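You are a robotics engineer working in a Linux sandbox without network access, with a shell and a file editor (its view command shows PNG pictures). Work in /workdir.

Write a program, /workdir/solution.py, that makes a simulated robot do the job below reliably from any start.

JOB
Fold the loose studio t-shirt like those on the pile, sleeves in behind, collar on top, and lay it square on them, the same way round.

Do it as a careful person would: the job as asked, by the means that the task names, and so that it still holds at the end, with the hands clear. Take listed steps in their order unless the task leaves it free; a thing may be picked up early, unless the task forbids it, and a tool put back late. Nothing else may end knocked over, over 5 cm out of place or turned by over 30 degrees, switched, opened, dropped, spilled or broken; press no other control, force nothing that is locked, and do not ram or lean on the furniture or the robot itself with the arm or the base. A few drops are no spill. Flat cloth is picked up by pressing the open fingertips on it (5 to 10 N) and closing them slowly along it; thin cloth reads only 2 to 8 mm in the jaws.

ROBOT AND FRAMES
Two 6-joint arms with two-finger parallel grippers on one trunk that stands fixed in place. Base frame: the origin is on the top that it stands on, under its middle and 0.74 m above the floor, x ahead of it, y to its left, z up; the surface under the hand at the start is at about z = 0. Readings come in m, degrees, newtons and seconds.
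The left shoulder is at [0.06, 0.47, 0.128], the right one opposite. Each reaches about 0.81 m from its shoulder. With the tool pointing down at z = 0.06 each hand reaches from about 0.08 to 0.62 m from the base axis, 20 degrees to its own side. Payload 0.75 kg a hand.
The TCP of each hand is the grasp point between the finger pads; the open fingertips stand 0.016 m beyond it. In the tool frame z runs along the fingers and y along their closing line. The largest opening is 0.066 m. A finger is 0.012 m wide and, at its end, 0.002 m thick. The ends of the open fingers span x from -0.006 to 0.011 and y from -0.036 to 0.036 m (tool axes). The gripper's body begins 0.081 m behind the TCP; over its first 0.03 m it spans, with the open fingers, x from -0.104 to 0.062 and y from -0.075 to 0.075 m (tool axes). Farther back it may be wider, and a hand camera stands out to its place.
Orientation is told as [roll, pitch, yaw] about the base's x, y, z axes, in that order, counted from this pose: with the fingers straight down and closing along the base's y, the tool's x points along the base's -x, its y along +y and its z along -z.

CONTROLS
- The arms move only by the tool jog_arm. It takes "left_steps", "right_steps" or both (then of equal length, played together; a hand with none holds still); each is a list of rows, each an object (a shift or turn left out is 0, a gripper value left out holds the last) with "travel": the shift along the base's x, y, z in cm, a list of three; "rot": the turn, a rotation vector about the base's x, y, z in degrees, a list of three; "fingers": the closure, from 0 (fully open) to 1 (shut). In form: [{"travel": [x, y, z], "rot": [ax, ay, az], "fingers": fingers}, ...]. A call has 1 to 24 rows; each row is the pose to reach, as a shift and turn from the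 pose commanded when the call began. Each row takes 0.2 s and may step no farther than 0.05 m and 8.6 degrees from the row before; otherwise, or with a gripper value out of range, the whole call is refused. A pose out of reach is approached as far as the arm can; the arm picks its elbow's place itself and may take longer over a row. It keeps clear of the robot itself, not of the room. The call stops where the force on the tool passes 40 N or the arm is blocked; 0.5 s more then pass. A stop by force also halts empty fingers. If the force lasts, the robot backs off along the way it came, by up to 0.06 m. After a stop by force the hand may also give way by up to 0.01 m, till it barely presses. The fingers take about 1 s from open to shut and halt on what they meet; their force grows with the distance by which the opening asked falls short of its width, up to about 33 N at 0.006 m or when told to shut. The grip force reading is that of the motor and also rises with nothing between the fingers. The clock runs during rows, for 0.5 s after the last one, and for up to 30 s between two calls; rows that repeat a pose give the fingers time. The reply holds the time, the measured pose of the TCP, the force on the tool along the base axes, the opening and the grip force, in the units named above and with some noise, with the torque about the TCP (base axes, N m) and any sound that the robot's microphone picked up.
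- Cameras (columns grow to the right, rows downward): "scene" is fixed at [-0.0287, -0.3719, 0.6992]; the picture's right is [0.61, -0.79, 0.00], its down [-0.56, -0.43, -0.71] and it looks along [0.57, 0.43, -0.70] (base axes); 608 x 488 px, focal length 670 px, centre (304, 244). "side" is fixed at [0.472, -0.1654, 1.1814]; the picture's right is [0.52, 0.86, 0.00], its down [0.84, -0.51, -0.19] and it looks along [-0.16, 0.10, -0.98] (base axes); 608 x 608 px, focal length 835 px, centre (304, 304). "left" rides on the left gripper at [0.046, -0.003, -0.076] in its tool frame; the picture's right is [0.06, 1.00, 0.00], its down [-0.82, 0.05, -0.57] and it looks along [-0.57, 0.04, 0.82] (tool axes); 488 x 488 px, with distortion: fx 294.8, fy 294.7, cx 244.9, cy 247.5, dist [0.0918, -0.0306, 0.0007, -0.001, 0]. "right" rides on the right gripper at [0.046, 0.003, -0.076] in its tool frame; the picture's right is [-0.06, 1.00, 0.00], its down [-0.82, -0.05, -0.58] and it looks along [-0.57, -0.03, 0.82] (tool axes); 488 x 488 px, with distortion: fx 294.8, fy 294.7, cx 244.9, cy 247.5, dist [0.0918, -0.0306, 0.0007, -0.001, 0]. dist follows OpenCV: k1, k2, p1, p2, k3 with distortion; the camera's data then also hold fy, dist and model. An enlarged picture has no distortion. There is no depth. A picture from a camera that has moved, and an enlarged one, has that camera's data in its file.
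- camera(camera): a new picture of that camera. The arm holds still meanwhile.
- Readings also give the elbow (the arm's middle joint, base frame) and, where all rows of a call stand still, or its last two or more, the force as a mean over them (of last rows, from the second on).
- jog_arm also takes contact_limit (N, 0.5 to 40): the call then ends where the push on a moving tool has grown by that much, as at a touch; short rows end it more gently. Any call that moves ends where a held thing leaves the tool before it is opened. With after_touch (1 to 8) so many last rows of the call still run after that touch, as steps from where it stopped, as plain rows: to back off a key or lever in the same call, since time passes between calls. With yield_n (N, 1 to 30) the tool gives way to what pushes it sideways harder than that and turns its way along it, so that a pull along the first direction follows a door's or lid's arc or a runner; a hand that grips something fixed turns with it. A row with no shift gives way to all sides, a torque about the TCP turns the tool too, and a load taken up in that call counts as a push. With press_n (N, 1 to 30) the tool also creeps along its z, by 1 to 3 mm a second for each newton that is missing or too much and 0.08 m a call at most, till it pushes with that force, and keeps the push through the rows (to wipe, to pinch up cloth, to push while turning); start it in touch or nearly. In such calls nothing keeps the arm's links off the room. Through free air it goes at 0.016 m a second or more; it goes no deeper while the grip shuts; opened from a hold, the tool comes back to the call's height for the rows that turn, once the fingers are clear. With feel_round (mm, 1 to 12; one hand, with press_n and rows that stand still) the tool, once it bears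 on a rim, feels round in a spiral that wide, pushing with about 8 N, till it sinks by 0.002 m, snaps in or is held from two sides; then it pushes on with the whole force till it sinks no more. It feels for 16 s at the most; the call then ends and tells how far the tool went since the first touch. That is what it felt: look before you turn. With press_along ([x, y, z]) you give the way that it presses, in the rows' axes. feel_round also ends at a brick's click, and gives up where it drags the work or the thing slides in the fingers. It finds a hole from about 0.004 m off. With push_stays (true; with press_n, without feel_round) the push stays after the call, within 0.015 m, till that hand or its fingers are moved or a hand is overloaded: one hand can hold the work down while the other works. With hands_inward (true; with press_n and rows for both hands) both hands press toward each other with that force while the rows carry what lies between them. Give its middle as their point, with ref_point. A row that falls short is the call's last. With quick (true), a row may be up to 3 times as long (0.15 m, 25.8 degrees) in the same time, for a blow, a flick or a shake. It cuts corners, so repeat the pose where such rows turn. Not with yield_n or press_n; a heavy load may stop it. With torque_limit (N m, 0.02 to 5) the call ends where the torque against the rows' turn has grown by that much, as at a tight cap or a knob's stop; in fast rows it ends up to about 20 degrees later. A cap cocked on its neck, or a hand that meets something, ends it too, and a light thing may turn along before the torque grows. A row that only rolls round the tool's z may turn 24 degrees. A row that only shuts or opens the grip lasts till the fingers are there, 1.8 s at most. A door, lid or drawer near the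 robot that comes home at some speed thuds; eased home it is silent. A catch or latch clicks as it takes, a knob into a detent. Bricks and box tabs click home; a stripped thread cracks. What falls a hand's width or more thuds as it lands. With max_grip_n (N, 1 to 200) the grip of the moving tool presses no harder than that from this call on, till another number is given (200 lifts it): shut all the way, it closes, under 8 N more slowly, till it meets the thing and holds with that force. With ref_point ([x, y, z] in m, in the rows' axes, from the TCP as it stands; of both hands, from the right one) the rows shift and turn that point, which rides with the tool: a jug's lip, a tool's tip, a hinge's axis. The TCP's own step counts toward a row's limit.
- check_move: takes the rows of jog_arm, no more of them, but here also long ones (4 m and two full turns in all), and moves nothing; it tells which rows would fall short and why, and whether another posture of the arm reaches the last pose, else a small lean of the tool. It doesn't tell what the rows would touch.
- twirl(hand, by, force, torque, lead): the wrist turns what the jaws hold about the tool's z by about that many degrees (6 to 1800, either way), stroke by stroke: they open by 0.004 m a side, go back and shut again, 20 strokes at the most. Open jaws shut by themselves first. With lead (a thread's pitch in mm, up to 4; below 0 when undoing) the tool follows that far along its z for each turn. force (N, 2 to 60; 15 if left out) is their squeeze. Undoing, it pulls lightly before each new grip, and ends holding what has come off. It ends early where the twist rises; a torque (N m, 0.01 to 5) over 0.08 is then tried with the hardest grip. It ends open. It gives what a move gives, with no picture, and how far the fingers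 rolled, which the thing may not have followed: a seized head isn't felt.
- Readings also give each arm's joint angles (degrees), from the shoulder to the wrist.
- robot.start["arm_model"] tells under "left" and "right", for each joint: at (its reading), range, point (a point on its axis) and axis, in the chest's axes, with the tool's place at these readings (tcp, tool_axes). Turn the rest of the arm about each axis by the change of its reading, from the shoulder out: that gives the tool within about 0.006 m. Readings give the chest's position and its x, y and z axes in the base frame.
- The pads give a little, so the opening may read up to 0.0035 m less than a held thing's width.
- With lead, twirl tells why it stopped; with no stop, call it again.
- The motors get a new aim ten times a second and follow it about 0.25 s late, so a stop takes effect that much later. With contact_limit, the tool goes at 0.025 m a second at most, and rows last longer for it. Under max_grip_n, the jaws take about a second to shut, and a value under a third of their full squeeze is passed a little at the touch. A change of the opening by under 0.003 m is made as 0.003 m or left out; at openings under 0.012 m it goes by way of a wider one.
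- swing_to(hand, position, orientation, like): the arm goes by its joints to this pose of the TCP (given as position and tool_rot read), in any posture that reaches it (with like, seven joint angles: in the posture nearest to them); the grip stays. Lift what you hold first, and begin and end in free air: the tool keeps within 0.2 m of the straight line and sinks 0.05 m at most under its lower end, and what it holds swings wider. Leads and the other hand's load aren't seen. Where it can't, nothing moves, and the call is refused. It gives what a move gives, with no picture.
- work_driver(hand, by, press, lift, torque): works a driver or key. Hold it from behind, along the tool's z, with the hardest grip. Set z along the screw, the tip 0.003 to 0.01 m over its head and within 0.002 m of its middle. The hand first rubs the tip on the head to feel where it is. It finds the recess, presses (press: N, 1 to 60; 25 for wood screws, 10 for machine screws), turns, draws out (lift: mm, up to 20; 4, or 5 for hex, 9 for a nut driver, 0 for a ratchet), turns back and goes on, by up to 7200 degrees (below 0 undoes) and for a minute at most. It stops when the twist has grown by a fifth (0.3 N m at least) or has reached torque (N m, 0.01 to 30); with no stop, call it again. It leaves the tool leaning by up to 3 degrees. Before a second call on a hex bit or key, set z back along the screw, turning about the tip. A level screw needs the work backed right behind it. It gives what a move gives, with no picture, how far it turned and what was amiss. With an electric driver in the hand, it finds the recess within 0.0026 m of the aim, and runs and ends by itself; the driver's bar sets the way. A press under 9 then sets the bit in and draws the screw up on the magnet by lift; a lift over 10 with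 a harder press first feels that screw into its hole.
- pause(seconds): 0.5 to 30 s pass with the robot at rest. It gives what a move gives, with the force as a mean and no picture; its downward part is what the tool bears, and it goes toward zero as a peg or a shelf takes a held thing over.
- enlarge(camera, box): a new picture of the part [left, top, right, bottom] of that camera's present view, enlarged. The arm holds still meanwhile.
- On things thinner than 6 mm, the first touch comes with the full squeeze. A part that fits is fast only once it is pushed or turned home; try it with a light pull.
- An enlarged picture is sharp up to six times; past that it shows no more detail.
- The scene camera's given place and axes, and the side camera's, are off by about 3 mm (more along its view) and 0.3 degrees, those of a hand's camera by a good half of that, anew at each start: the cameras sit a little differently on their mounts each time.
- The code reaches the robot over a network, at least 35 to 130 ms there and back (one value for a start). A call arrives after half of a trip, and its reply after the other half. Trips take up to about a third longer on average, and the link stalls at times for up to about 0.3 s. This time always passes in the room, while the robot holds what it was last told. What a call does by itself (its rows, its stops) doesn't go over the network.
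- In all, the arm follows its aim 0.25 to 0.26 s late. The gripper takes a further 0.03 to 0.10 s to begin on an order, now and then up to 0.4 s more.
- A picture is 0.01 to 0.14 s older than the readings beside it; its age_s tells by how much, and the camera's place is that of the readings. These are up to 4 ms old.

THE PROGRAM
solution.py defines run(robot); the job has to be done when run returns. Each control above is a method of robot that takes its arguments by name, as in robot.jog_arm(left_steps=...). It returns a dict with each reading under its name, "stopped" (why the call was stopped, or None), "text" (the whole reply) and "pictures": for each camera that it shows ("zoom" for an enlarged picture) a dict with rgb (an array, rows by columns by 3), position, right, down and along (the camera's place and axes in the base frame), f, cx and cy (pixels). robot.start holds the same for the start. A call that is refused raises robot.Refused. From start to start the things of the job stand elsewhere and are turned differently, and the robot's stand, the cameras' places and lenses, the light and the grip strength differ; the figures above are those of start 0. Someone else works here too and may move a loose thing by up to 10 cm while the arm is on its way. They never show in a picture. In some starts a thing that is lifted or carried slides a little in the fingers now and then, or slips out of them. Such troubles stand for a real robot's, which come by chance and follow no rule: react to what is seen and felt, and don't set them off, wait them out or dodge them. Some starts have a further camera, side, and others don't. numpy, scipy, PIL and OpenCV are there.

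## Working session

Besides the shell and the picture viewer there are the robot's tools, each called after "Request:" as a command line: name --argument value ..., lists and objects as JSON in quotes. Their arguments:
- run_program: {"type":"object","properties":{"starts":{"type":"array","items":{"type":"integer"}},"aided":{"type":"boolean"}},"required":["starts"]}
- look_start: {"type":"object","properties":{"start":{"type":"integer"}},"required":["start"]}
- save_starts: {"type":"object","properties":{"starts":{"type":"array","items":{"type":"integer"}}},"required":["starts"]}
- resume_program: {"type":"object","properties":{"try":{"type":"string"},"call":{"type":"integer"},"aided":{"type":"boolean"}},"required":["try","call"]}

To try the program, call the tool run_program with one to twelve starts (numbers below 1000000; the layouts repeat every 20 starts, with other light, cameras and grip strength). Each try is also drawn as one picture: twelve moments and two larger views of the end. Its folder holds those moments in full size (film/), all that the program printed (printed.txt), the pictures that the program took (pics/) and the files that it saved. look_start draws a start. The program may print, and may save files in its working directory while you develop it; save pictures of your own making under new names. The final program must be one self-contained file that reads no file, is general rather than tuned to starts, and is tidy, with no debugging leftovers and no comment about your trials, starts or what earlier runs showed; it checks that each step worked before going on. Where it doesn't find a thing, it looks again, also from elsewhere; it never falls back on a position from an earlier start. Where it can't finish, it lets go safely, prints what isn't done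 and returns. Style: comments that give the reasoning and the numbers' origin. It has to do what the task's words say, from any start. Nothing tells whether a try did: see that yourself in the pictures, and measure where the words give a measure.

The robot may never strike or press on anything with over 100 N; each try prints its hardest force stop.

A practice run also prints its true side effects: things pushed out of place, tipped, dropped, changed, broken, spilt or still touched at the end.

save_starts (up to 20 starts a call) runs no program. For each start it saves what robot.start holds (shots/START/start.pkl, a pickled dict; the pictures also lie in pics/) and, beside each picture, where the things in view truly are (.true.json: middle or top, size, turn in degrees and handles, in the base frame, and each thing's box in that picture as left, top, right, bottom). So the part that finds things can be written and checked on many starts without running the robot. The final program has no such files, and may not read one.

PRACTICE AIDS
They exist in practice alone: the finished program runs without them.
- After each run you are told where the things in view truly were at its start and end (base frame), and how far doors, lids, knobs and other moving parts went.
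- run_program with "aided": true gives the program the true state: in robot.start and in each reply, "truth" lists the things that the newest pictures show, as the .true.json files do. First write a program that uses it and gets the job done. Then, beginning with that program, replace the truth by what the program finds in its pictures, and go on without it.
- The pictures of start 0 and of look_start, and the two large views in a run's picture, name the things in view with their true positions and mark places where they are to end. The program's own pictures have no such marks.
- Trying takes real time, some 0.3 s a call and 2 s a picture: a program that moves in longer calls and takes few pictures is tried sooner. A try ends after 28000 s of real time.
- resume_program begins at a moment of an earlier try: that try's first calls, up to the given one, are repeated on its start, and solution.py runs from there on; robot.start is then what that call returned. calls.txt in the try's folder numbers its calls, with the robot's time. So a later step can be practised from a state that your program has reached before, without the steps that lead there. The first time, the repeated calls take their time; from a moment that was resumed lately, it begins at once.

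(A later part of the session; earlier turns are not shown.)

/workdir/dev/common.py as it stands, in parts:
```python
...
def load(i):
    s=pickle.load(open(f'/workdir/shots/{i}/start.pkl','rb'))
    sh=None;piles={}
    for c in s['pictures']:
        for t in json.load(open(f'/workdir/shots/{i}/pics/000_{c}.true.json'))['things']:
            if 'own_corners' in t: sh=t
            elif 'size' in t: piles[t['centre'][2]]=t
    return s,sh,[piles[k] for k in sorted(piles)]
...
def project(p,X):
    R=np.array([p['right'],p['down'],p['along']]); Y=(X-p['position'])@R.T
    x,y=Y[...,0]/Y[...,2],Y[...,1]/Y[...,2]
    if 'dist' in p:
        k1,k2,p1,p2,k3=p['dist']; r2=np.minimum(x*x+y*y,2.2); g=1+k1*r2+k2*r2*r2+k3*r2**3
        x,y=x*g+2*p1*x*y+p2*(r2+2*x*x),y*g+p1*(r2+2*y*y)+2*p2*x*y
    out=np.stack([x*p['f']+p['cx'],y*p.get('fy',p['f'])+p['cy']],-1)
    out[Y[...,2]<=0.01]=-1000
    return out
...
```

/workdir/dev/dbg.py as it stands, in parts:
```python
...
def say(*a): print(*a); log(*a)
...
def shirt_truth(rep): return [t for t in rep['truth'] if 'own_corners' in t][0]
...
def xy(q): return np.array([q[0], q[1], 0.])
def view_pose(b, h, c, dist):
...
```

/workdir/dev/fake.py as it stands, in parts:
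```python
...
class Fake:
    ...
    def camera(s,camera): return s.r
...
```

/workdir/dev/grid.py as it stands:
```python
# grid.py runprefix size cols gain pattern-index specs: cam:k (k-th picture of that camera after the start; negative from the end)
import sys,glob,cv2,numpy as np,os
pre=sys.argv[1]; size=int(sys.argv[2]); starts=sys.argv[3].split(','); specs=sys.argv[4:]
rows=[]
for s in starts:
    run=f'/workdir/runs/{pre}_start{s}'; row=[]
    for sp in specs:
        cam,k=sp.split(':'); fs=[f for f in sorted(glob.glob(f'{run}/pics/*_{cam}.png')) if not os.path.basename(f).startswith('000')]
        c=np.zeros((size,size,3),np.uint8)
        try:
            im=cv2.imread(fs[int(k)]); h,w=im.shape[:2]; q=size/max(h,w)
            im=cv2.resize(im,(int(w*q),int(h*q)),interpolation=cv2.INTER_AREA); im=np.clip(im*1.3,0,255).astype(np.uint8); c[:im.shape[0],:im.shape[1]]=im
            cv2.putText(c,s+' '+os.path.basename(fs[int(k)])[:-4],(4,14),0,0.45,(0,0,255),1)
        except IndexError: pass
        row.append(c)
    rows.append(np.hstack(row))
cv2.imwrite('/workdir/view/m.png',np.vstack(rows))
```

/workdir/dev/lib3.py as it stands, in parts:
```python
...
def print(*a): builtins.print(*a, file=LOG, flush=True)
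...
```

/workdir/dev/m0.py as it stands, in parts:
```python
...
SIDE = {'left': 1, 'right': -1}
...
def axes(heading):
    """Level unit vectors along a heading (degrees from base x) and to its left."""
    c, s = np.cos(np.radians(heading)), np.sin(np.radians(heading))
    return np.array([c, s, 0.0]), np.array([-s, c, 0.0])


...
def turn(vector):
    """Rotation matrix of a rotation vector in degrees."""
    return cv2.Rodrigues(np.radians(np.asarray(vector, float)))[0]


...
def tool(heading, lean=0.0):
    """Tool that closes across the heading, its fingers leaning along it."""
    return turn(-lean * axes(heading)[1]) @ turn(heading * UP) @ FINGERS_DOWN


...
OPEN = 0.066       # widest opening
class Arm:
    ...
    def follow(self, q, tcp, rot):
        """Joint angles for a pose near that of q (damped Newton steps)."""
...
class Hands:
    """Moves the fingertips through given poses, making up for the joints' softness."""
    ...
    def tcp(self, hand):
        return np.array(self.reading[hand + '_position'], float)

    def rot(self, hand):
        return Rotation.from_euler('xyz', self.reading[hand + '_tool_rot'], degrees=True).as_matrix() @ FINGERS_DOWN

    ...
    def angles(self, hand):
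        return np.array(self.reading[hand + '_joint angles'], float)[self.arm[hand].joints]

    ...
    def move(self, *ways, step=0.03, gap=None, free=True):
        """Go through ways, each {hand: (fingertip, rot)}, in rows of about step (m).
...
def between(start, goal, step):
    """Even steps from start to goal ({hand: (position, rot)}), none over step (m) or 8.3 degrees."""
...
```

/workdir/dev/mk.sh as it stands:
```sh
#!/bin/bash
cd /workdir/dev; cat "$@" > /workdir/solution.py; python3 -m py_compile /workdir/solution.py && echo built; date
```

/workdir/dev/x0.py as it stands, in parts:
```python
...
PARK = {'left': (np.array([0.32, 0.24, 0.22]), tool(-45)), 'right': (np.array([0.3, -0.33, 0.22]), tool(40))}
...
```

View /workdir/view/m.png

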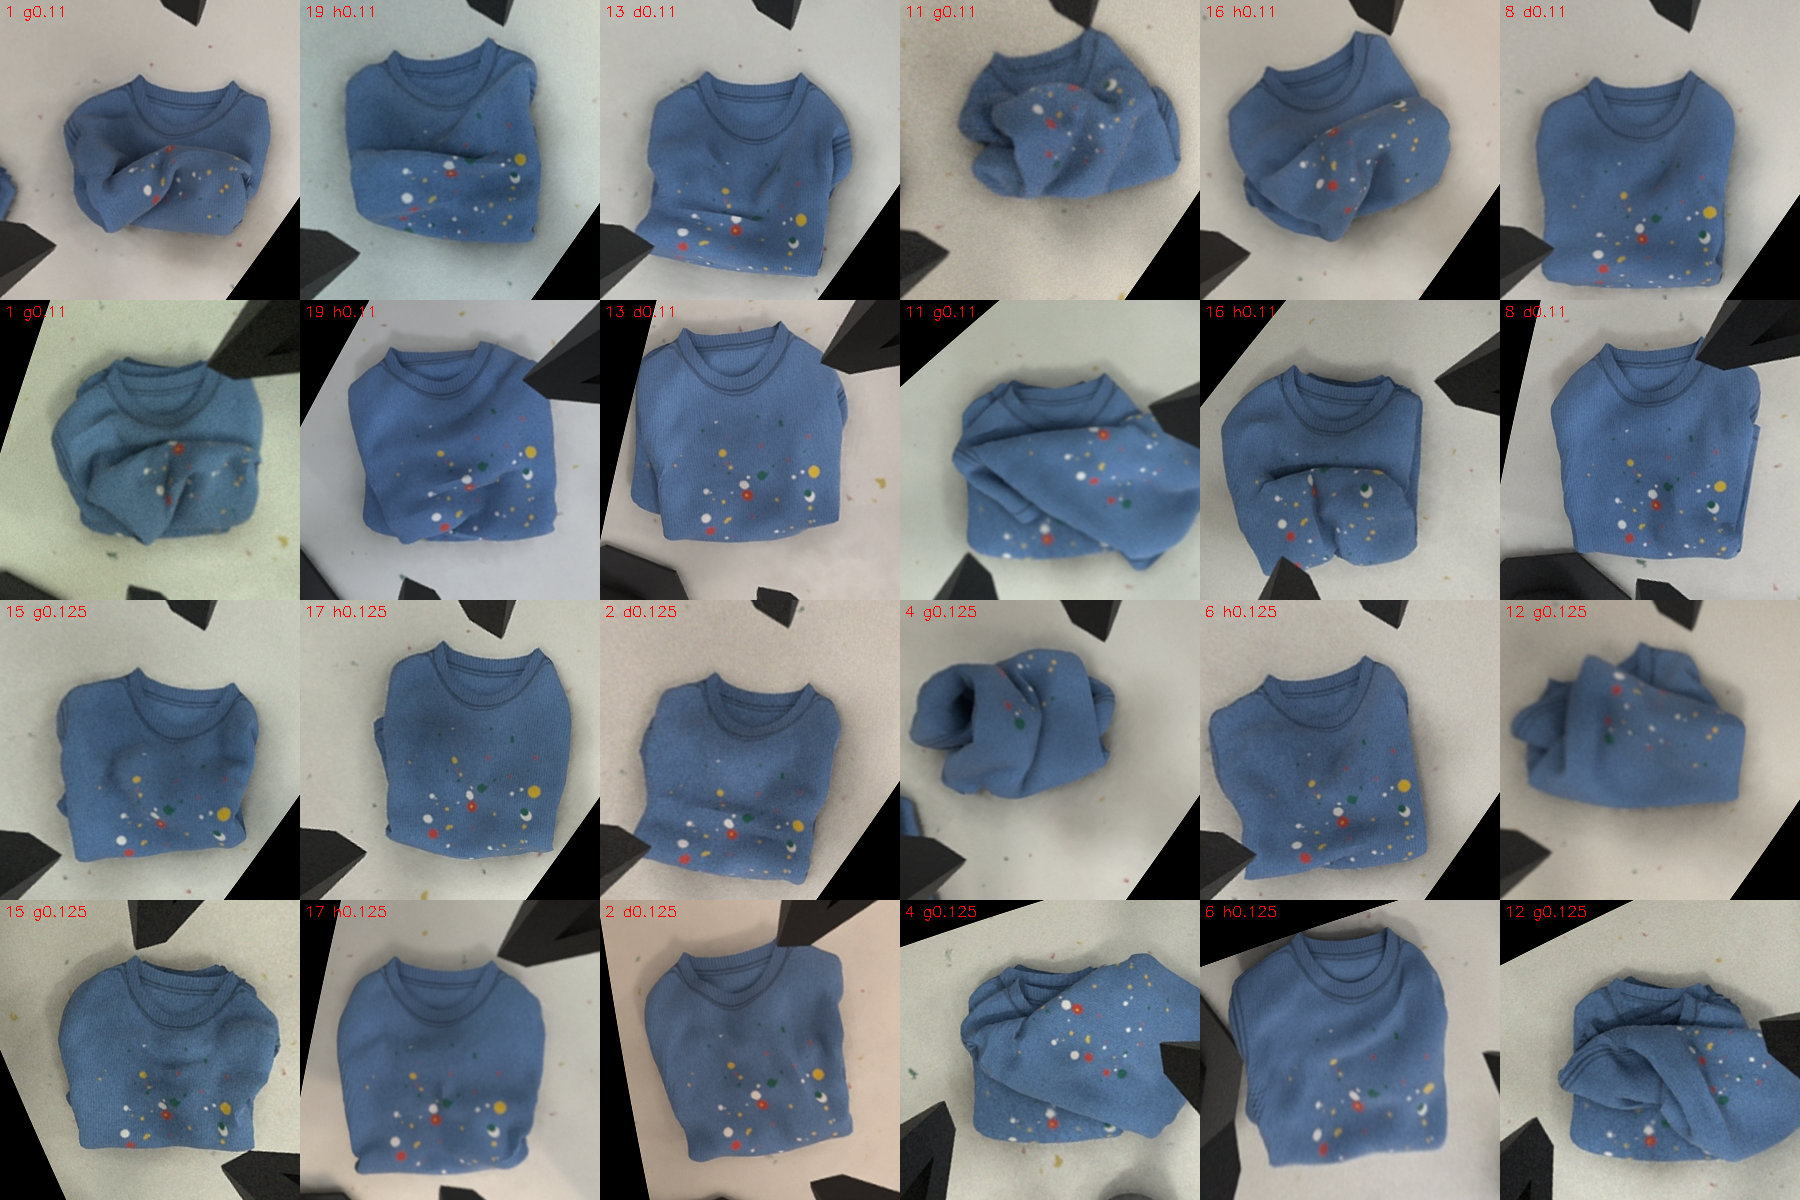

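```bash
cd /workdir; for f in $(grep -l "held thing" runs/01[234]*/log.txt); do echo $f; grep -B2 -A3 "held thing" $f | cut -c1-170; done; grep -l "held thing" runs/0{07,08,09,10,11}*/*.txt | head
cat > dev/jp.py <<'EOF'
import sys; sys.argv=sys.argv[:1]
exec(open('/workdir/dev/fake.py').read())
f=Fake(1); b=S.Hands(f)
for D in ([0.32,-0.05],[0.36,-0.02]):
 D=np.array(D+[0])
 for flip,lean in ((1,18),(0,28),(0,35),(0,42)):
  for roll in (0,15,25):
    worst=[]
    for th2 in (-10,0,20):
      u,v=S.axes(th2); m5=99;m6=0;m4=0
      for h in S.HANDS:
        arm=b.arm[h]; q=b.angles(h); p,r=b.sent[h]
        R=S.tool(th2+90*S.SIDE[h],-lean) if flip else S.tool(th2-90*S.SIDE[h],lean)
        for lon,z,k in [(0.17,0.223,0),(0.08,0.19,0),(0.005,0.14,0.5),(-0.04,0.085,1),(-0.06,0.045,1),(-0.11,0.05,1)]:
            Q=S.turn(-roll*k*v)@R; t=D+lon*u+S.SIDE[h]*0.065*v+z*S.UP-S.TIP*Q[:,2]
            for w in S.between({h:(p,r)},{h:(t,Q)},0.02):
                q=arm.follow(q,*w[h]); 
                if lon<0.17: m5=min(m5,abs(q[4])); m6=max(m6,abs(q[5])); m4=max(m4,abs(q[3]))
            p,r=t,Q
      worst.append('th%3d |q5|>%3d |q6|<%3d |q4|<%3d'%(th2,m5,m6,m4))
    print(D[:2],flip,lean,roll,*worst)
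EOF
python3 dev/jp.py
```

```text
runs/012_start11/log.txt
NOTE None ['hardest press of base, trunk or arm so far: 107 N', 'stops so far: 1']
t=36.9 left [329. -38.  17.] err=[ 1. -1. -1.] w=0.0598 right [ 329. -133.   17.] err=[ 1.  0. -1.] w=0.0597
NOTE stopped in row 4 (right hand): the held thing left the tool; the commanded pose is now the measured one ['hardest press of base, trunk or arm so far: 107 N', 'stops 
NOTE None ['hardest press of base, trunk or arm so far: 107 N', 'stops so far: 1']
g2 {'left': 0.0045, 'right': 0.0067}
NOTE None ['hardest press of base, trunk or arm so far: 107 N', 'stops so far: 1']
runs/013_start6/log.txt
t=35.4 left [317. -17.  41.] err=[ 5.  0. -5.] w=0.0598 right [ 314. -142.   41.] err=[ 3.  1. -5.] w=0.0595
t=36.2 left [313. -17.  18.] err=[1. 0. 0.] w=0.0598 right [ 312. -143.   19.] err=[1. 0. 1.] w=0.0595
NOTE 40.4 stopped in row 4 (right hand): the held thing left the tool; the commanded pose is now the measured one []
g2 {'left': 0.0061, 'right': 0.0065}
t=47.2 left [315. -15.  56.] err=[ 2. -1.  6.] w=0.0054 right [ 315. -147.   55.] err=[ 3. -0.  6.] w=0.0065
t=49.7 left [456.  40. 224.] err=[-2. -2.  1.] w=0.0054 right [477. -89. 225.] err=[-1. -1.  2.] w=0.0065
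runs/014_start16/log.txt
t=39.3 left [320. -12.  48.] err=[-0. -1.  2.] w=0.06 right [ 326. -129.   48.] err=[2. 4. 2.] w=0.06
t=40.4 left [321. -13.  17.] err=[ 0. -2. -1.] w=0.06 right [ 322. -132.   16.] err=[-2.  1. -2.] w=0.06
NOTE 45.4 stopped in row 4 (right hand): the held thing left the tool; the commanded pose is now the measured one []
g2 {'left': 0.006, 'right': 0.0067}
t=52.1 left [322. -12.  57.] err=[ 2. -3.  7.] w=0.006 right [ 327. -136.   55.] err=[4. 0. 5.] w=0.0067
t=55.4 left [476.  75. 220.] err=[-1.  0. -3.] w=0.0053 right [520. -41. 225.] err=[-0.  4.  2.] w=0.0065
runs/014_start8/log.txt
t=38.2 left [320.  -3.  47.] err=[ 0. -1.  1.] w=0.0602 right [ 318. -115.   43.] err=[ 2.  2. -3.] w=0.0598
t=39.1 left [319.  -3.  19.] err=[ 0. -0.  1.] w=0.0602 right [ 316. -117.   18.] err=[-0.  0. -0.] w=0.0598
NOTE 43.4 stopped in row 4 (left hand): the held thing left the tool; the commanded pose is now the measured one []
g2 {'left': 0.0074, 'right': 0.0064}
t=50.0 left [323.  -2.  56.] err=[ 4. -2.  6.] w=0.007 right [ 317. -118.   56.] err=[2. 2. 6.] w=0.0064
t=52.5 left [492.  -5. 227.] err=[-3. -0.  4.] w=0.007 right [ 482. -124.  222.] err=[-2.  1. -1.] w=0.0064
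[ 0.32 -0.05] 1 18 0 th-10 |q5|> 38 |q6|<163 |q4|< 17 th  0 |q5|> 40 |q6|<166 |q4|< 15 th 20 |q5|> 46 |q6|<186 |q4|< 20
[ 0.32 -0.05] 1 18 15 th-10 |q5|> 34 |q6|<189 |q4|< 22 th  0 |q5|> 30 |q6|<169 |q4|< 14 th 20 |q5|> 30 |q6|<201 |q4|< 22
[ 0.32 -0.05] 1 18 25 th-10 |q5|> 29 |q6|<206 |q4|< 39 th  0 |q5|> 27 |q6|<193 |q4|< 38 th 20 |q5|> 18 |q6|<209 |q4|< 34
[ 0.32 -0.05] 0 28 0 th-10 |q5|> 25 |q6|< 52 |q4|< 25 th  0 |q5|> 29 |q6|< 62 |q4|< 31 th 20 |q5|> 30 |q6|< 62 |q4|< 46
[ 0.32 -0.05] 0 28 15 th-10 |q5|> 19 |q6|< 52 |q4|< 29 th  0 |q5|> 17 |q6|< 59 |q4|< 23 th 20 |q5|> 33 |q6|< 62 |q4|< 36
[ 0.32 -0.05] 0 28 25 th-10 |q5|> 22 |q6|< 52 |q4|< 54 th  0 |q5|> 12 |q6|< 59 |q4|< 50 th 20 |q5|> 39 |q6|< 62 |q4|< 45
[ 0.32 -0.05] 0 35 0 th-10 |q5|> 16 |q6|< 62 |q4|< 43 th  0 |q5|> 24 |q6|< 80 |q4|< 49 th 20 |q5|> 19 |q6|<101 |q4|< 48
[ 0.32 -0.05] 0 35 15 th-10 |q5|>  8 |q6|< 57 |q4|< 43 th  0 |q5|>  8 |q6|< 79 |q4|< 44 th 20 |q5|> 24 |q6|<117 |q4|< 58
[ 0.32 -0.05] 0 35 25 th-10 |q5|> 14 |q6|< 58 |q4|< 79 th  0 |q5|>  1 |q6|< 67 |q4|< 83 th 20 |q5|> 19 |q6|<139 |q4|< 78
[ 0.32 -0.05] 0 42 0 th-10 |q5|> 11 |q6|< 96 |q4|< 77 th  0 |q5|> 19 |q6|<103 |q4|< 73 th 20 |q5|>  7 |q6|< 61 |q4|< 58
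[ 0.32 -0.05] 0 42 15 th-10 |q5|>  2 |q6|<265 |q4|<250 th  0 |q5|>  3 |q6|<137 |q4|<107 th 20 |q5|> 16 |q6|< 62 |q4|< 65
[ 0.32 -0.05] 0 42 25 th-10 |q5|>  5 |q6|<106 |q4|<132 th  0 |q5|>  0 |q6|<229 |q4|<196 th 20 |q5|> 21 |q6|< 67 |q4|< 78
[ 0.36 -0.02] 1 18 0 th-10 |q5|> 42 |q6|<158 |q4|< 16 th  0 |q5|> 45 |q6|<162 |q4|< 18 th 20 |q5|> 45 |q6|<179 |q4|< 28
[ 0.36 -0.02] 1 18 15 th-10 |q5|> 33 |q6|<181 |q4|< 18 th  0 |q5|> 36 |q6|<164 |q4|< 17 th 20 |q5|> 45 |q6|<196 |q4|< 22
[ 0.36 -0.02] 1 18 25 th-10 |q5|> 26 |q6|<198 |q4|< 36 th  0 |q5|> 31 |q6|<183 |q4|< 32 th 20 |q5|> 47 |q6|<206 |q4|< 34
[ 0.36 -0.02] 0 28 0 th-10 |q5|> 28 |q6|< 54 |q4|< 28 th  0 |q5|> 99 |q6|< 47 |q4|< 28 th 20 |q5|> 29 |q6|< 87 |q4|< 34
[ 0.36 -0.02] 0 28 15 th-10 |q5|> 21 |q6|< 54 |q4|< 26 th  0 |q5|> 99 |q6|< 47 |q4|< 27 th 20 |q5|> 29 |q6|< 96 |q4|< 37
[ 0.36 -0.02] 0 28 25 th-10 |q5|> 21 |q6|< 54 |q4|< 49 th  0 |q5|> 99 |q6|< 47 |q4|< 27 th 20 |q5|> 16 |q6|<107 |q4|< 45
[ 0.36 -0.02] 0 35 0 th-10 |q5|> 19 |q6|< 60 |q4|< 40 th  0 |q5|> 28 |q6|< 77 |q4|< 45 th 20 |q5|> 18 |q6|< 98 |q4|< 45
[ 0.36 -0.02] 0 35 15 th-10 |q5|> 10 |q6|< 60 |q4|< 33 th  0 |q5|> 11 |q6|< 78 |q4|< 41 th 20 |q5|> 19 |q6|<113 |q4|< 55
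[ 0.36 -0.02] 0 35 25 th-10 |q5|> 11 |q6|< 60 |q4|< 68 th  0 |q5|>  2 |q6|< 66 |q4|< 61 th 20 |q5|> 21 |q6|<134 |q4|< 72
[ 0.36 -0.02] 0 42 0 th-10 |q5|> 14 |q6|< 98 |q4|< 68 th  0 |q5|> 24 |q6|< 97 |q4|< 68 th 20 |q5|>  7 |q6|< 65 |q4|< 53
[ 0.36 -0.02] 0 42 15 th-10 |q5|>  0 |q6|<123 |q4|<102 th  0 |q5|>  8 |q6|<122 |q4|< 89 th 20 |q5|> 10 |q6|< 65 |q4|< 67
[ 0.36 -0.02] 0 42 25 th-10 |q5|>  3 |q6|<154 |q4|<137 th  0 |q5|>  4 |q6|<227 |q4|<193 th 20 |q5|> 17 |q6|< 70 |q4|< 86
```

```bash
cd /workdir; python3 - <<'EOF'
import sys; sys.path.insert(0,'dev')
from common import *
rows=[]
for i in range(20):
    s,sh,pl=load(i); p=s['pictures']['scene']
    print(i, np.round(p['position'],2), p['rgb'].shape[:2], round(p['f']), np.round(s['pictures']['side']['position'],2) if 'side' in s['pictures'] else None)
    im=p['rgb'][:,:,::-1]; q=360/im.shape[1]; im=cv2.resize(im,(360,int(im.shape[0]*q)),interpolation=cv2.INTER_AREA); c=np.zeros((300,360,3),np.uint8); c[:min(300,im.shape[0])]=im[:300]
    c=np.clip(c*1.25,0,255).astype(np.uint8); cv2.putText(c,str(i),(4,16),0,0.6,(0,0,255),2); rows.append(c)
cv2.imwrite('view/m.png',np.vstack([np.hstack(rows[k:k+5]) for k in range(0,20,5)]))
EOF
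```

```text
0 [-0.03 -0.37  0.7 ] (488, 608) 670 [ 0.47 -0.17  1.18]
1 [ 0.33 -0.89  0.75] (488, 608) 670 [ 0.47 -0.05  0.82]
2 [-0.04  0.44  0.51] (488, 608) 670 [ 0.02 -0.11  0.8 ]
3 [ 0.27 -0.47  0.68] (488, 608) 670 [0.32 0.1  0.85]
4 [-0.14 -0.41  0.62] (488, 608) 670 [ 0.02 -0.07  1.16]
5 [ 0.48 -0.5   0.64] (488, 608) 670 [0.07 0.05 0.82]
6 [-0.07  0.41  0.52] (488, 608) 670 [ 0.14 -0.25  0.8 ]
7 [-0.16 -0.34  0.61] (488, 608) 670 [ 0.53 -0.18  0.8 ]
8 [-0.05 -0.31  0.67] (488, 608) 670 [0.53 0.03 0.8 ]
9 [-0.21 -0.37  0.51] (488, 608) 670 [ 0.   -0.18  1.15]
10 [-0.04 -0.28  0.72] (488, 608) 670 [0.52 0.01 0.8 ]
11 [-0.2  -0.41  0.5 ] (488, 608) 670 [0.17 0.02 0.81]
12 [0.57 0.32 0.55] (488, 608) 670 [ 0.07 -0.03  0.81]
13 [ 0.46 -0.67  0.52] (488, 608) 670 [ 0.08 -0.01  0.8 ]
14 [-0.07 -0.47  0.58] (488, 608) 670 [0.12 0.05 0.83]
15 [-0.12 -0.39  0.63] (488, 608) 670 [-0.11  0.06  1.12]
16 [-0.14 -0.37  0.67] (488, 608) 670 [0.29 0.07 0.82]
17 [0.06 0.24 0.73] (488, 608) 670 [ 0.47 -0.21  0.83]
18 [ 0.01 -0.42  0.68] (488, 608) 670 [0.4  0.09 1.19]
19 [ 0.52 -0.61  0.51] (488, 608) 670 [0.13 0.09 0.81]
```

View /workdir/view/m.png

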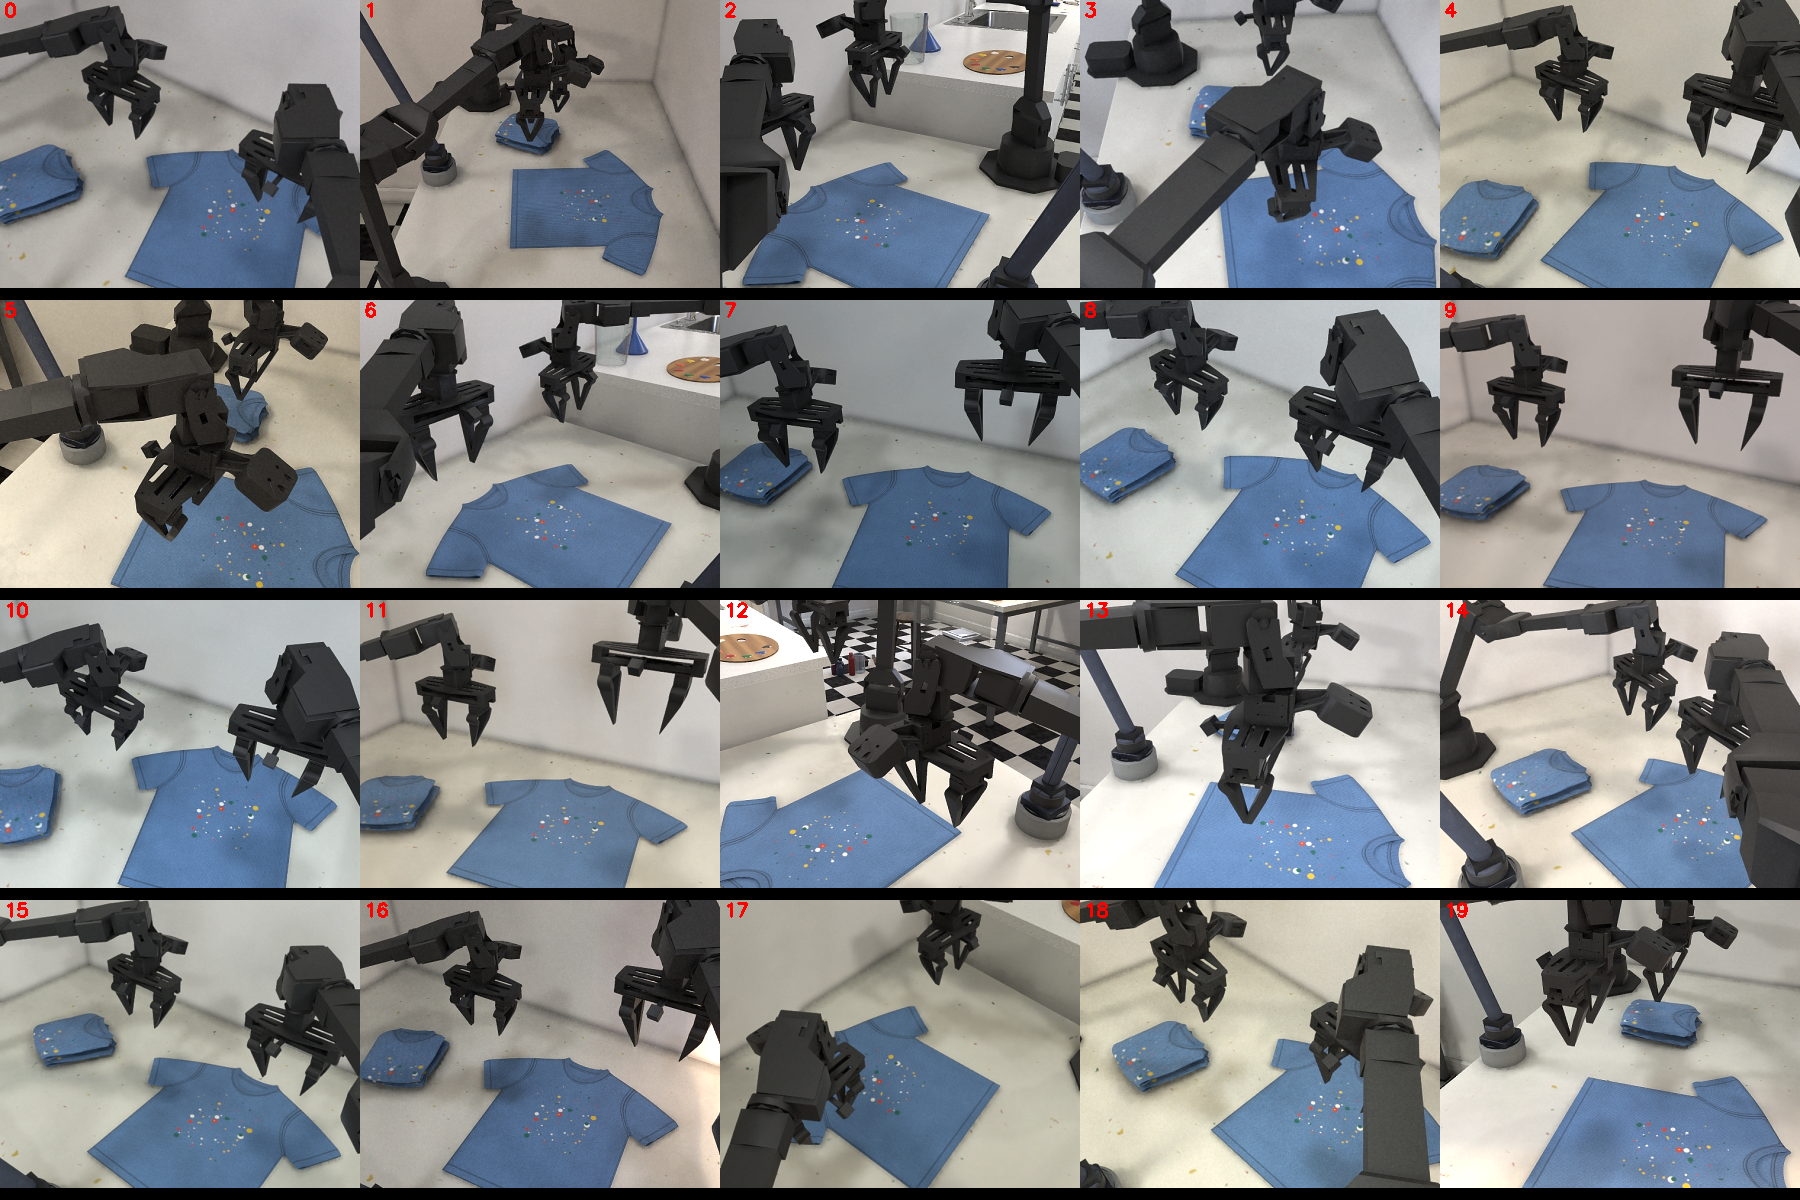

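```bash
cd /workdir/dev; cat > e14.py <<'EOF'
import json
def run(robot):
    b = Hands(robot); out = []
    T = shirt_truth(robot.start); c = xy(T['centre'])
    def shot(h, cam=None):
        r = robot.camera(camera=cam or h)
        out.append(dict(cam=cam or h, q=b.angles(h), drift=b.drift[h].copy(), tcp=b.tcp(h), rot=b.rot(h), pic=r['pictures'][cam or h], truth=r['truth']))
    b.move({'left': PARK['left']}, step=0.045, gap=OPEN)
    C = np.array([0.33, -0.075, 0]); D = np.array([0.33, -0.05, 0])
    for h, views in (('right', [(C, 0.48), (D, 0.4), (C, 0.48), (c, 0.5), (np.array([0.3, 0.1, 0]), 0.5), (c, 0.3), (C, 0.48)]),
                     ('left', [(C, 0.48), (D, 0.4), (np.array([0.3, 0.12, 0]), 0.48), (np.array([0.3, 0.22, 0]), 0.42), (c, 0.3), (C, 0.48)])):
        for k, (t, d) in enumerate(views):
            b.move({h: view_pose(b, h, t, d)}, step=0.045, gap=OPEN); shot(h)
            if k == 0: shot(h, 'scene')
        b.move({h: PARK[h]}, step=0.045)
    shot('left', 'scene')
    pickle.dump((robot.start, out), open('views.pkl', 'wb'))
    say('side' in robot.start['pictures'])
EOF
./mk.sh m0.py dbg.py x0.py e14.py
```

```text
built
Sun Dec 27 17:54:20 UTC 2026
```

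Request:
run_program --starts '[100,103,105,107,109,110,112,114,118,126]' --aided true

```text
start 100: the program ran to its end; ended at 33 s after 32 calls; force stops 0; side effects: none; picture: runs/015_start100/film.png
truly, at the start (base frame, m): blue studio t-shirt middle [0.431, -0.164, 0.002], its own corners (two of the hem, then the upper outer ends) [[0.192, -0.079, 0.002], [0.279, -0.367, 0.002], [0.595, -0.355, 0.003], [0.462, 0.086, 0.003]], the middle of its top edge [0.604, -0.112, 0.002], 100% lying open; folded blue t-shirt middle [0.231, 0.238, 0.03], turned -111.0 degrees; folded blue t-shirt middle [0.231, 0.229, 0.01], turned -114.0 degrees
truly, at the end (base frame, m): blue studio t-shirt middle [0.431, -0.164, 0.002], its own corners (two of the hem, then the upper outer ends) [[0.192, -0.079, 0.002], [0.279, -0.367, 0.002], [0.595, -0.355, 0.003], [0.462, 0.086, 0.003]], the middle of its top edge [0.604, -0.112, 0.002], 100% lying open; folded blue t-shirt middle [0.231, 0.238, 0.03], turned -111.0 degrees; folded blue t-shirt middle [0.231, 0.229, 0.01], turned -114.0 degrees
True

start 103: the program ran to its end; ended at 29 s after 32 calls; force stops 0; side effects: none; picture: runs/015_start103/film.png
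truly, at the start (base frame, m): blue studio t-shirt middle [0.431, -0.099, 0.002], its own corners (two of the hem, then the upper outer ends) [[0.215, 0.037, 0.002], [0.237, -0.264, 0.002], [0.548, -0.321, 0.003], [0.515, 0.138, 0.003]], the middle of its top edge [0.61, -0.085, 0.002], 100% lying open; folded blue t-shirt middle [0.255, 0.233, 0.03], turned -102.0 degrees; folded blue t-shirt middle [0.257, 0.225, 0.01], turned -104.0 degrees
truly, at the end (base frame, m): blue studio t-shirt middle [0.431, -0.099, 0.002], its own corners (two of the hem, then the upper outer ends) [[0.215, 0.037, 0.002], [0.237, -0.264, 0.002], [0.548, -0.321, 0.003], [0.515, 0.138, 0.003]], the middle of its top edge [0.61, -0.085, 0.002], 100% lying open; folded blue t-shirt middle [0.255, 0.233, 0.03], turned -102.0 degrees; folded blue t-shirt middle [0.257, 0.225, 0.01], turned -104.0 degrees
True

start 105: the program ran to its end; ended at 29 s after 32 calls; force stops 0; side effects: none; picture: runs/015_start105/film.png
truly, at the start (base frame, m): blue studio t-shirt middle [0.42, -0.084, 0.002], its own corners (two of the hem, then the upper outer ends) [[0.2, 0.045, 0.002], [0.232, -0.255, 0.002], [0.544, -0.302, 0.003], [0.496, 0.156, 0.003]], the middle of its top edge [0.599, -0.065, 0.002], 100% lying open; folded blue t-shirt middle [0.248, 0.261, 0.03], turned -86.0 degrees; folded blue t-shirt middle [0.255, 0.255, 0.01], turned -89.0 degrees
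truly, at the end (base frame, m): blue studio t-shirt middle [0.42, -0.084, 0.002], its own corners (two of the hem, then the upper outer ends) [[0.2, 0.045, 0.002], [0.232, -0.255, 0.002], [0.544, -0.302, 0.003], [0.496, 0.156, 0.003]], the middle of its top edge [0.599, -0.065, 0.002], 100% lying open; folded blue t-shirt middle [0.248, 0.261, 0.03], turned -86.0 degrees; folded blue t-shirt middle [0.255, 0.255, 0.01], turned -89.0 degrees; measuring jug middle [0.538, -0.72, 0.243], turned -90.0 degrees
True

start 107: the program ran to its end; ended at 32 s after 32 calls; force stops 0; side effects: none; picture: runs/015_start107/film.png
truly, at the start (base frame, m): blue studio t-shirt middle [0.412, -0.194, 0.002], its own corners (two of the hem, then the upper outer ends) [[0.19, -0.07, 0.002], [0.227, -0.369, 0.002], [0.54, -0.41, 0.003], [0.483, 0.046, 0.003]], the middle of its top edge [0.591, -0.172, 0.002], 100% lying open; folded blue t-shirt middle [0.419, 0.239, 0.03], turned -92.0 degrees; folded blue t-shirt middle [0.425, 0.232, 0.01], turned -95.0 degrees
truly, at the end (base frame, m): blue studio t-shirt middle [0.412, -0.194, 0.002], its own corners (two of the hem, then the upper outer ends) [[0.19, -0.07, 0.002], [0.227, -0.369, 0.002], [0.54, -0.41, 0.003], [0.483, 0.046, 0.003]], the middle of its top edge [0.591, -0.172, 0.002], 100% lying open; folded blue t-shirt middle [0.419, 0.239, 0.03], turned -92.0 degrees; folded blue t-shirt middle [0.425, 0.232, 0.01], turned -95.0 degrees
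NOTE 2.6 stopped in row 6 (left hand): the arm was blocked; the commanded pose is now the measured one []
True

start 109: the program ran to its end; ended at 31 s after 32 calls; force stops 0; side effects: none; picture: runs/015_start109/film.png
truly, at the start (base frame, m): blue studio t-shirt middle [0.426, -0.149, 0.002], its own corners (two of the hem, then the upper outer ends) [[0.196, -0.039, 0.002], [0.252, -0.335, 0.002], [0.568, -0.357, 0.003], [0.482, 0.096, 0.003]], the middle of its top edge [0.603, -0.116, 0.002], 100% lying open; folded blue t-shirt middle [0.37, 0.262, 0.03], turned -85.0 degrees; folded blue t-shirt middle [0.377, 0.257, 0.01], turned -87.0 degrees
truly, at the end (base frame, m): blue studio t-shirt middle [0.426, -0.149, 0.002], its own corners (two of the hem, then the upper outer ends) [[0.196, -0.039, 0.002], [0.252, -0.335, 0.002], [0.568, -0.357, 0.003], [0.482, 0.096, 0.003]], the middle of its top edge [0.603, -0.116, 0.002], 100% lying open; folded blue t-shirt middle [0.37, 0.262, 0.03], turned -85.0 degrees; folded blue t-shirt middle [0.377, 0.257, 0.01], turned -87.0 degrees
True

start 110: the program ran to its end; ended at 34 s after 32 calls; force stops 0; side effects: none; picture: runs/015_start110/film.png
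truly, at the start (base frame, m): blue studio t-shirt middle [0.42, -0.146, 0.002], its own corners (two of the hem, then the upper outer ends) [[0.193, -0.032, 0.002], [0.242, -0.328, 0.002], [0.557, -0.357, 0.003], [0.481, 0.097, 0.003]], the middle of its top edge [0.597, -0.116, 0.002], 100% lying open; folded blue t-shirt middle [0.24, 0.257, 0.03], turned -55.0 degrees; folded blue t-shirt middle [0.247, 0.251, 0.01], turned -58.0 degrees
truly, at the end (base frame, m): blue studio t-shirt middle [0.42, -0.146, 0.002], its own corners (two of the hem, then the upper outer ends) [[0.193, -0.032, 0.002], [0.242, -0.328, 0.002], [0.557, -0.357, 0.003], [0.481, 0.097, 0.003]], the middle of its top edge [0.597, -0.116, 0.002], 100% lying open; folded blue t-shirt middle [0.24, 0.257, 0.03], turned -55.0 degrees; folded blue t-shirt middle [0.247, 0.251, 0.01], turned -58.0 degrees
True

start 112: the program ran to its end; ended at 30 s after 32 calls; force stops 0; side effects: none; picture: runs/015_start112/film.png
truly, at the start (base frame, m): blue studio t-shirt middle [0.37, -0.194, 0.002], its own corners (two of the hem, then the upper outer ends) [[0.149, -0.068, 0.002], [0.183, -0.368, 0.002], [0.496, -0.411, 0.003], [0.444, 0.046, 0.003]], the middle of its top edge [0.549, -0.174, 0.002], 100% lying open; folded blue t-shirt middle [0.264, 0.213, 0.03], turned -59.0 degrees; folded blue t-shirt middle [0.271, 0.21, 0.01], turned -62.0 degrees
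truly, at the end (base frame, m): blue studio t-shirt middle [0.37, -0.194, 0.002], its own corners (two of the hem, then the upper outer ends) [[0.149, -0.068, 0.002], [0.183, -0.368, 0.002], [0.496, -0.411, 0.003], [0.444, 0.046, 0.003]], the middle of its top edge [0.549, -0.174, 0.002], 100% lying open; folded blue t-shirt middle [0.264, 0.213, 0.03], turned -59.0 degrees; folded blue t-shirt middle [0.271, 0.21, 0.01], turned -62.0 degrees
True

start 114: the program ran to its end; ended at 29 s after 32 calls; force stops 0; side effects: none; picture: runs/015_start114/film.png
truly, at the start (base frame, m): blue studio t-shirt middle [0.392, -0.082, 0.002], its own corners (two of the hem, then the upper outer ends) [[0.174, 0.05, 0.002], [0.201, -0.25, 0.002], [0.513, -0.302, 0.003], [0.471, 0.157, 0.003]], the middle of its top edge [0.571, -0.065, 0.002], 100% lying open; folded blue t-shirt middle [0.196, 0.229, 0.03], turned -86.0 degrees; folded blue t-shirt middle [0.203, 0.223, 0.01], turned -89.0 degrees
truly, at the end (base frame, m): blue studio t-shirt middle [0.392, -0.082, 0.002], its own corners (two of the hem, then the upper outer ends) [[0.174, 0.05, 0.002], [0.201, -0.25, 0.002], [0.513, -0.302, 0.003], [0.471, 0.157, 0.003]], the middle of its top edge [0.571, -0.065, 0.002], 100% lying open; folded blue t-shirt middle [0.196, 0.229, 0.03], turned -86.0 degrees; folded blue t-shirt middle [0.203, 0.223, 0.01], turned -89.0 degrees
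True

start 118: the program ran to its end; ended at 31 s after 32 calls; force stops 0; side effects: none; picture: runs/015_start118/film.png
truly, at the start (base frame, m): blue studio t-shirt middle [0.457, -0.147, 0.002], its own corners (two of the hem, then the upper outer ends) [[0.243, -0.009, 0.002], [0.262, -0.31, 0.002], [0.572, -0.37, 0.003], [0.543, 0.089, 0.003]], the middle of its top edge [0.637, -0.135, 0.002], 100% lying open; folded blue t-shirt middle [0.277, 0.237, 0.03], turned -95.0 degrees; folded blue t-shirt middle [0.282, 0.23, 0.01], turned -97.0 degrees
truly, at the end (base frame, m): blue studio t-shirt middle [0.457, -0.147, 0.002], its own corners (two of the hem, then the upper outer ends) [[0.243, -0.009, 0.002], [0.262, -0.31, 0.002], [0.572, -0.37, 0.003], [0.543, 0.089, 0.003]], the middle of its top edge [0.637, -0.135, 0.002], 100% lying open; folded blue t-shirt middle [0.277, 0.237, 0.03], turned -95.0 degrees; folded blue t-shirt middle [0.282, 0.23, 0.01], turned -97.0 degrees
True

start 126: the program ran to its end; ended at 28 s after 32 calls; force stops 0; side effects: none; picture: runs/015_start126/film.png
truly, at the start (base frame, m): blue studio t-shirt middle [0.32, -0.099, 0.002], its own corners (two of the hem, then the upper outer ends) [[0.107, 0.04, 0.002], [0.124, -0.261, 0.003], [0.434, -0.323, 0.003], [0.407, 0.137, 0.003]], the middle of its top edge [0.5, -0.088, 0.002], 100% lying open; folded blue t-shirt middle [0.148, 0.265, 0.03], turned -81.0 degrees; folded blue t-shirt middle [0.155, 0.263, 0.01], turned -84.0 degrees
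truly, at the end (base frame, m): blue studio t-shirt middle [0.32, -0.099, 0.002], its own corners (two of the hem, then the upper outer ends) [[0.107, 0.04, 0.002], [0.124, -0.261, 0.003], [0.434, -0.323, 0.003], [0.407, 0.137, 0.003]], the middle of its top edge [0.5, -0.088, 0.002], 100% lying open; folded blue t-shirt middle [0.148, 0.265, 0.03], turned -81.0 degrees; folded blue t-shirt middle [0.155, 0.263, 0.01], turned -84.0 degrees; measuring jug middle [0.538, -0.72, 0.243], turned -90.0 degrees
True
```

```bash
cd /workdir; cat runs/015_start100/log.txt | grep view; python3 dev/grid.py 015 300 105,112,126 right:0 right:4 left:0 left:2 left:3 scene:0
```

```text
view right [ 0.2458 -0.1981  0.3488] (0, 10) 26.0
view right [ 0.2816 -0.1253  0.2858] (0, 5) 21.0
view right [ 0.2458 -0.1981  0.3488] (0, 10) 26.0
view right [ 0.3092 -0.2645  0.3668] (0, 10) 26.0
view right [ 0.2265 -0.0744  0.3516] (0, 15) 31.0
view right [ 0.4408 -0.1759  0.1992] (-90, -15) 10.0
view right [ 0.2458 -0.1981  0.3488] (0, 10) 26.0
view left [0.2505 0.0854 0.3345] (0, 15) 31.0
view left [0.2774 0.0512 0.2769] (0, 10) 26.0
view left [0.2332 0.2174 0.3605] (0, 5) 21.61015153319033
view left [0.2904 0.2108 0.3192] (-90, -15) 10.0
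view left [ 0.3723 -0.0637  0.1625] (0, 25) 43.99776635819145
view left [0.2505 0.0854 0.3345] (0, 15) 31.0
```

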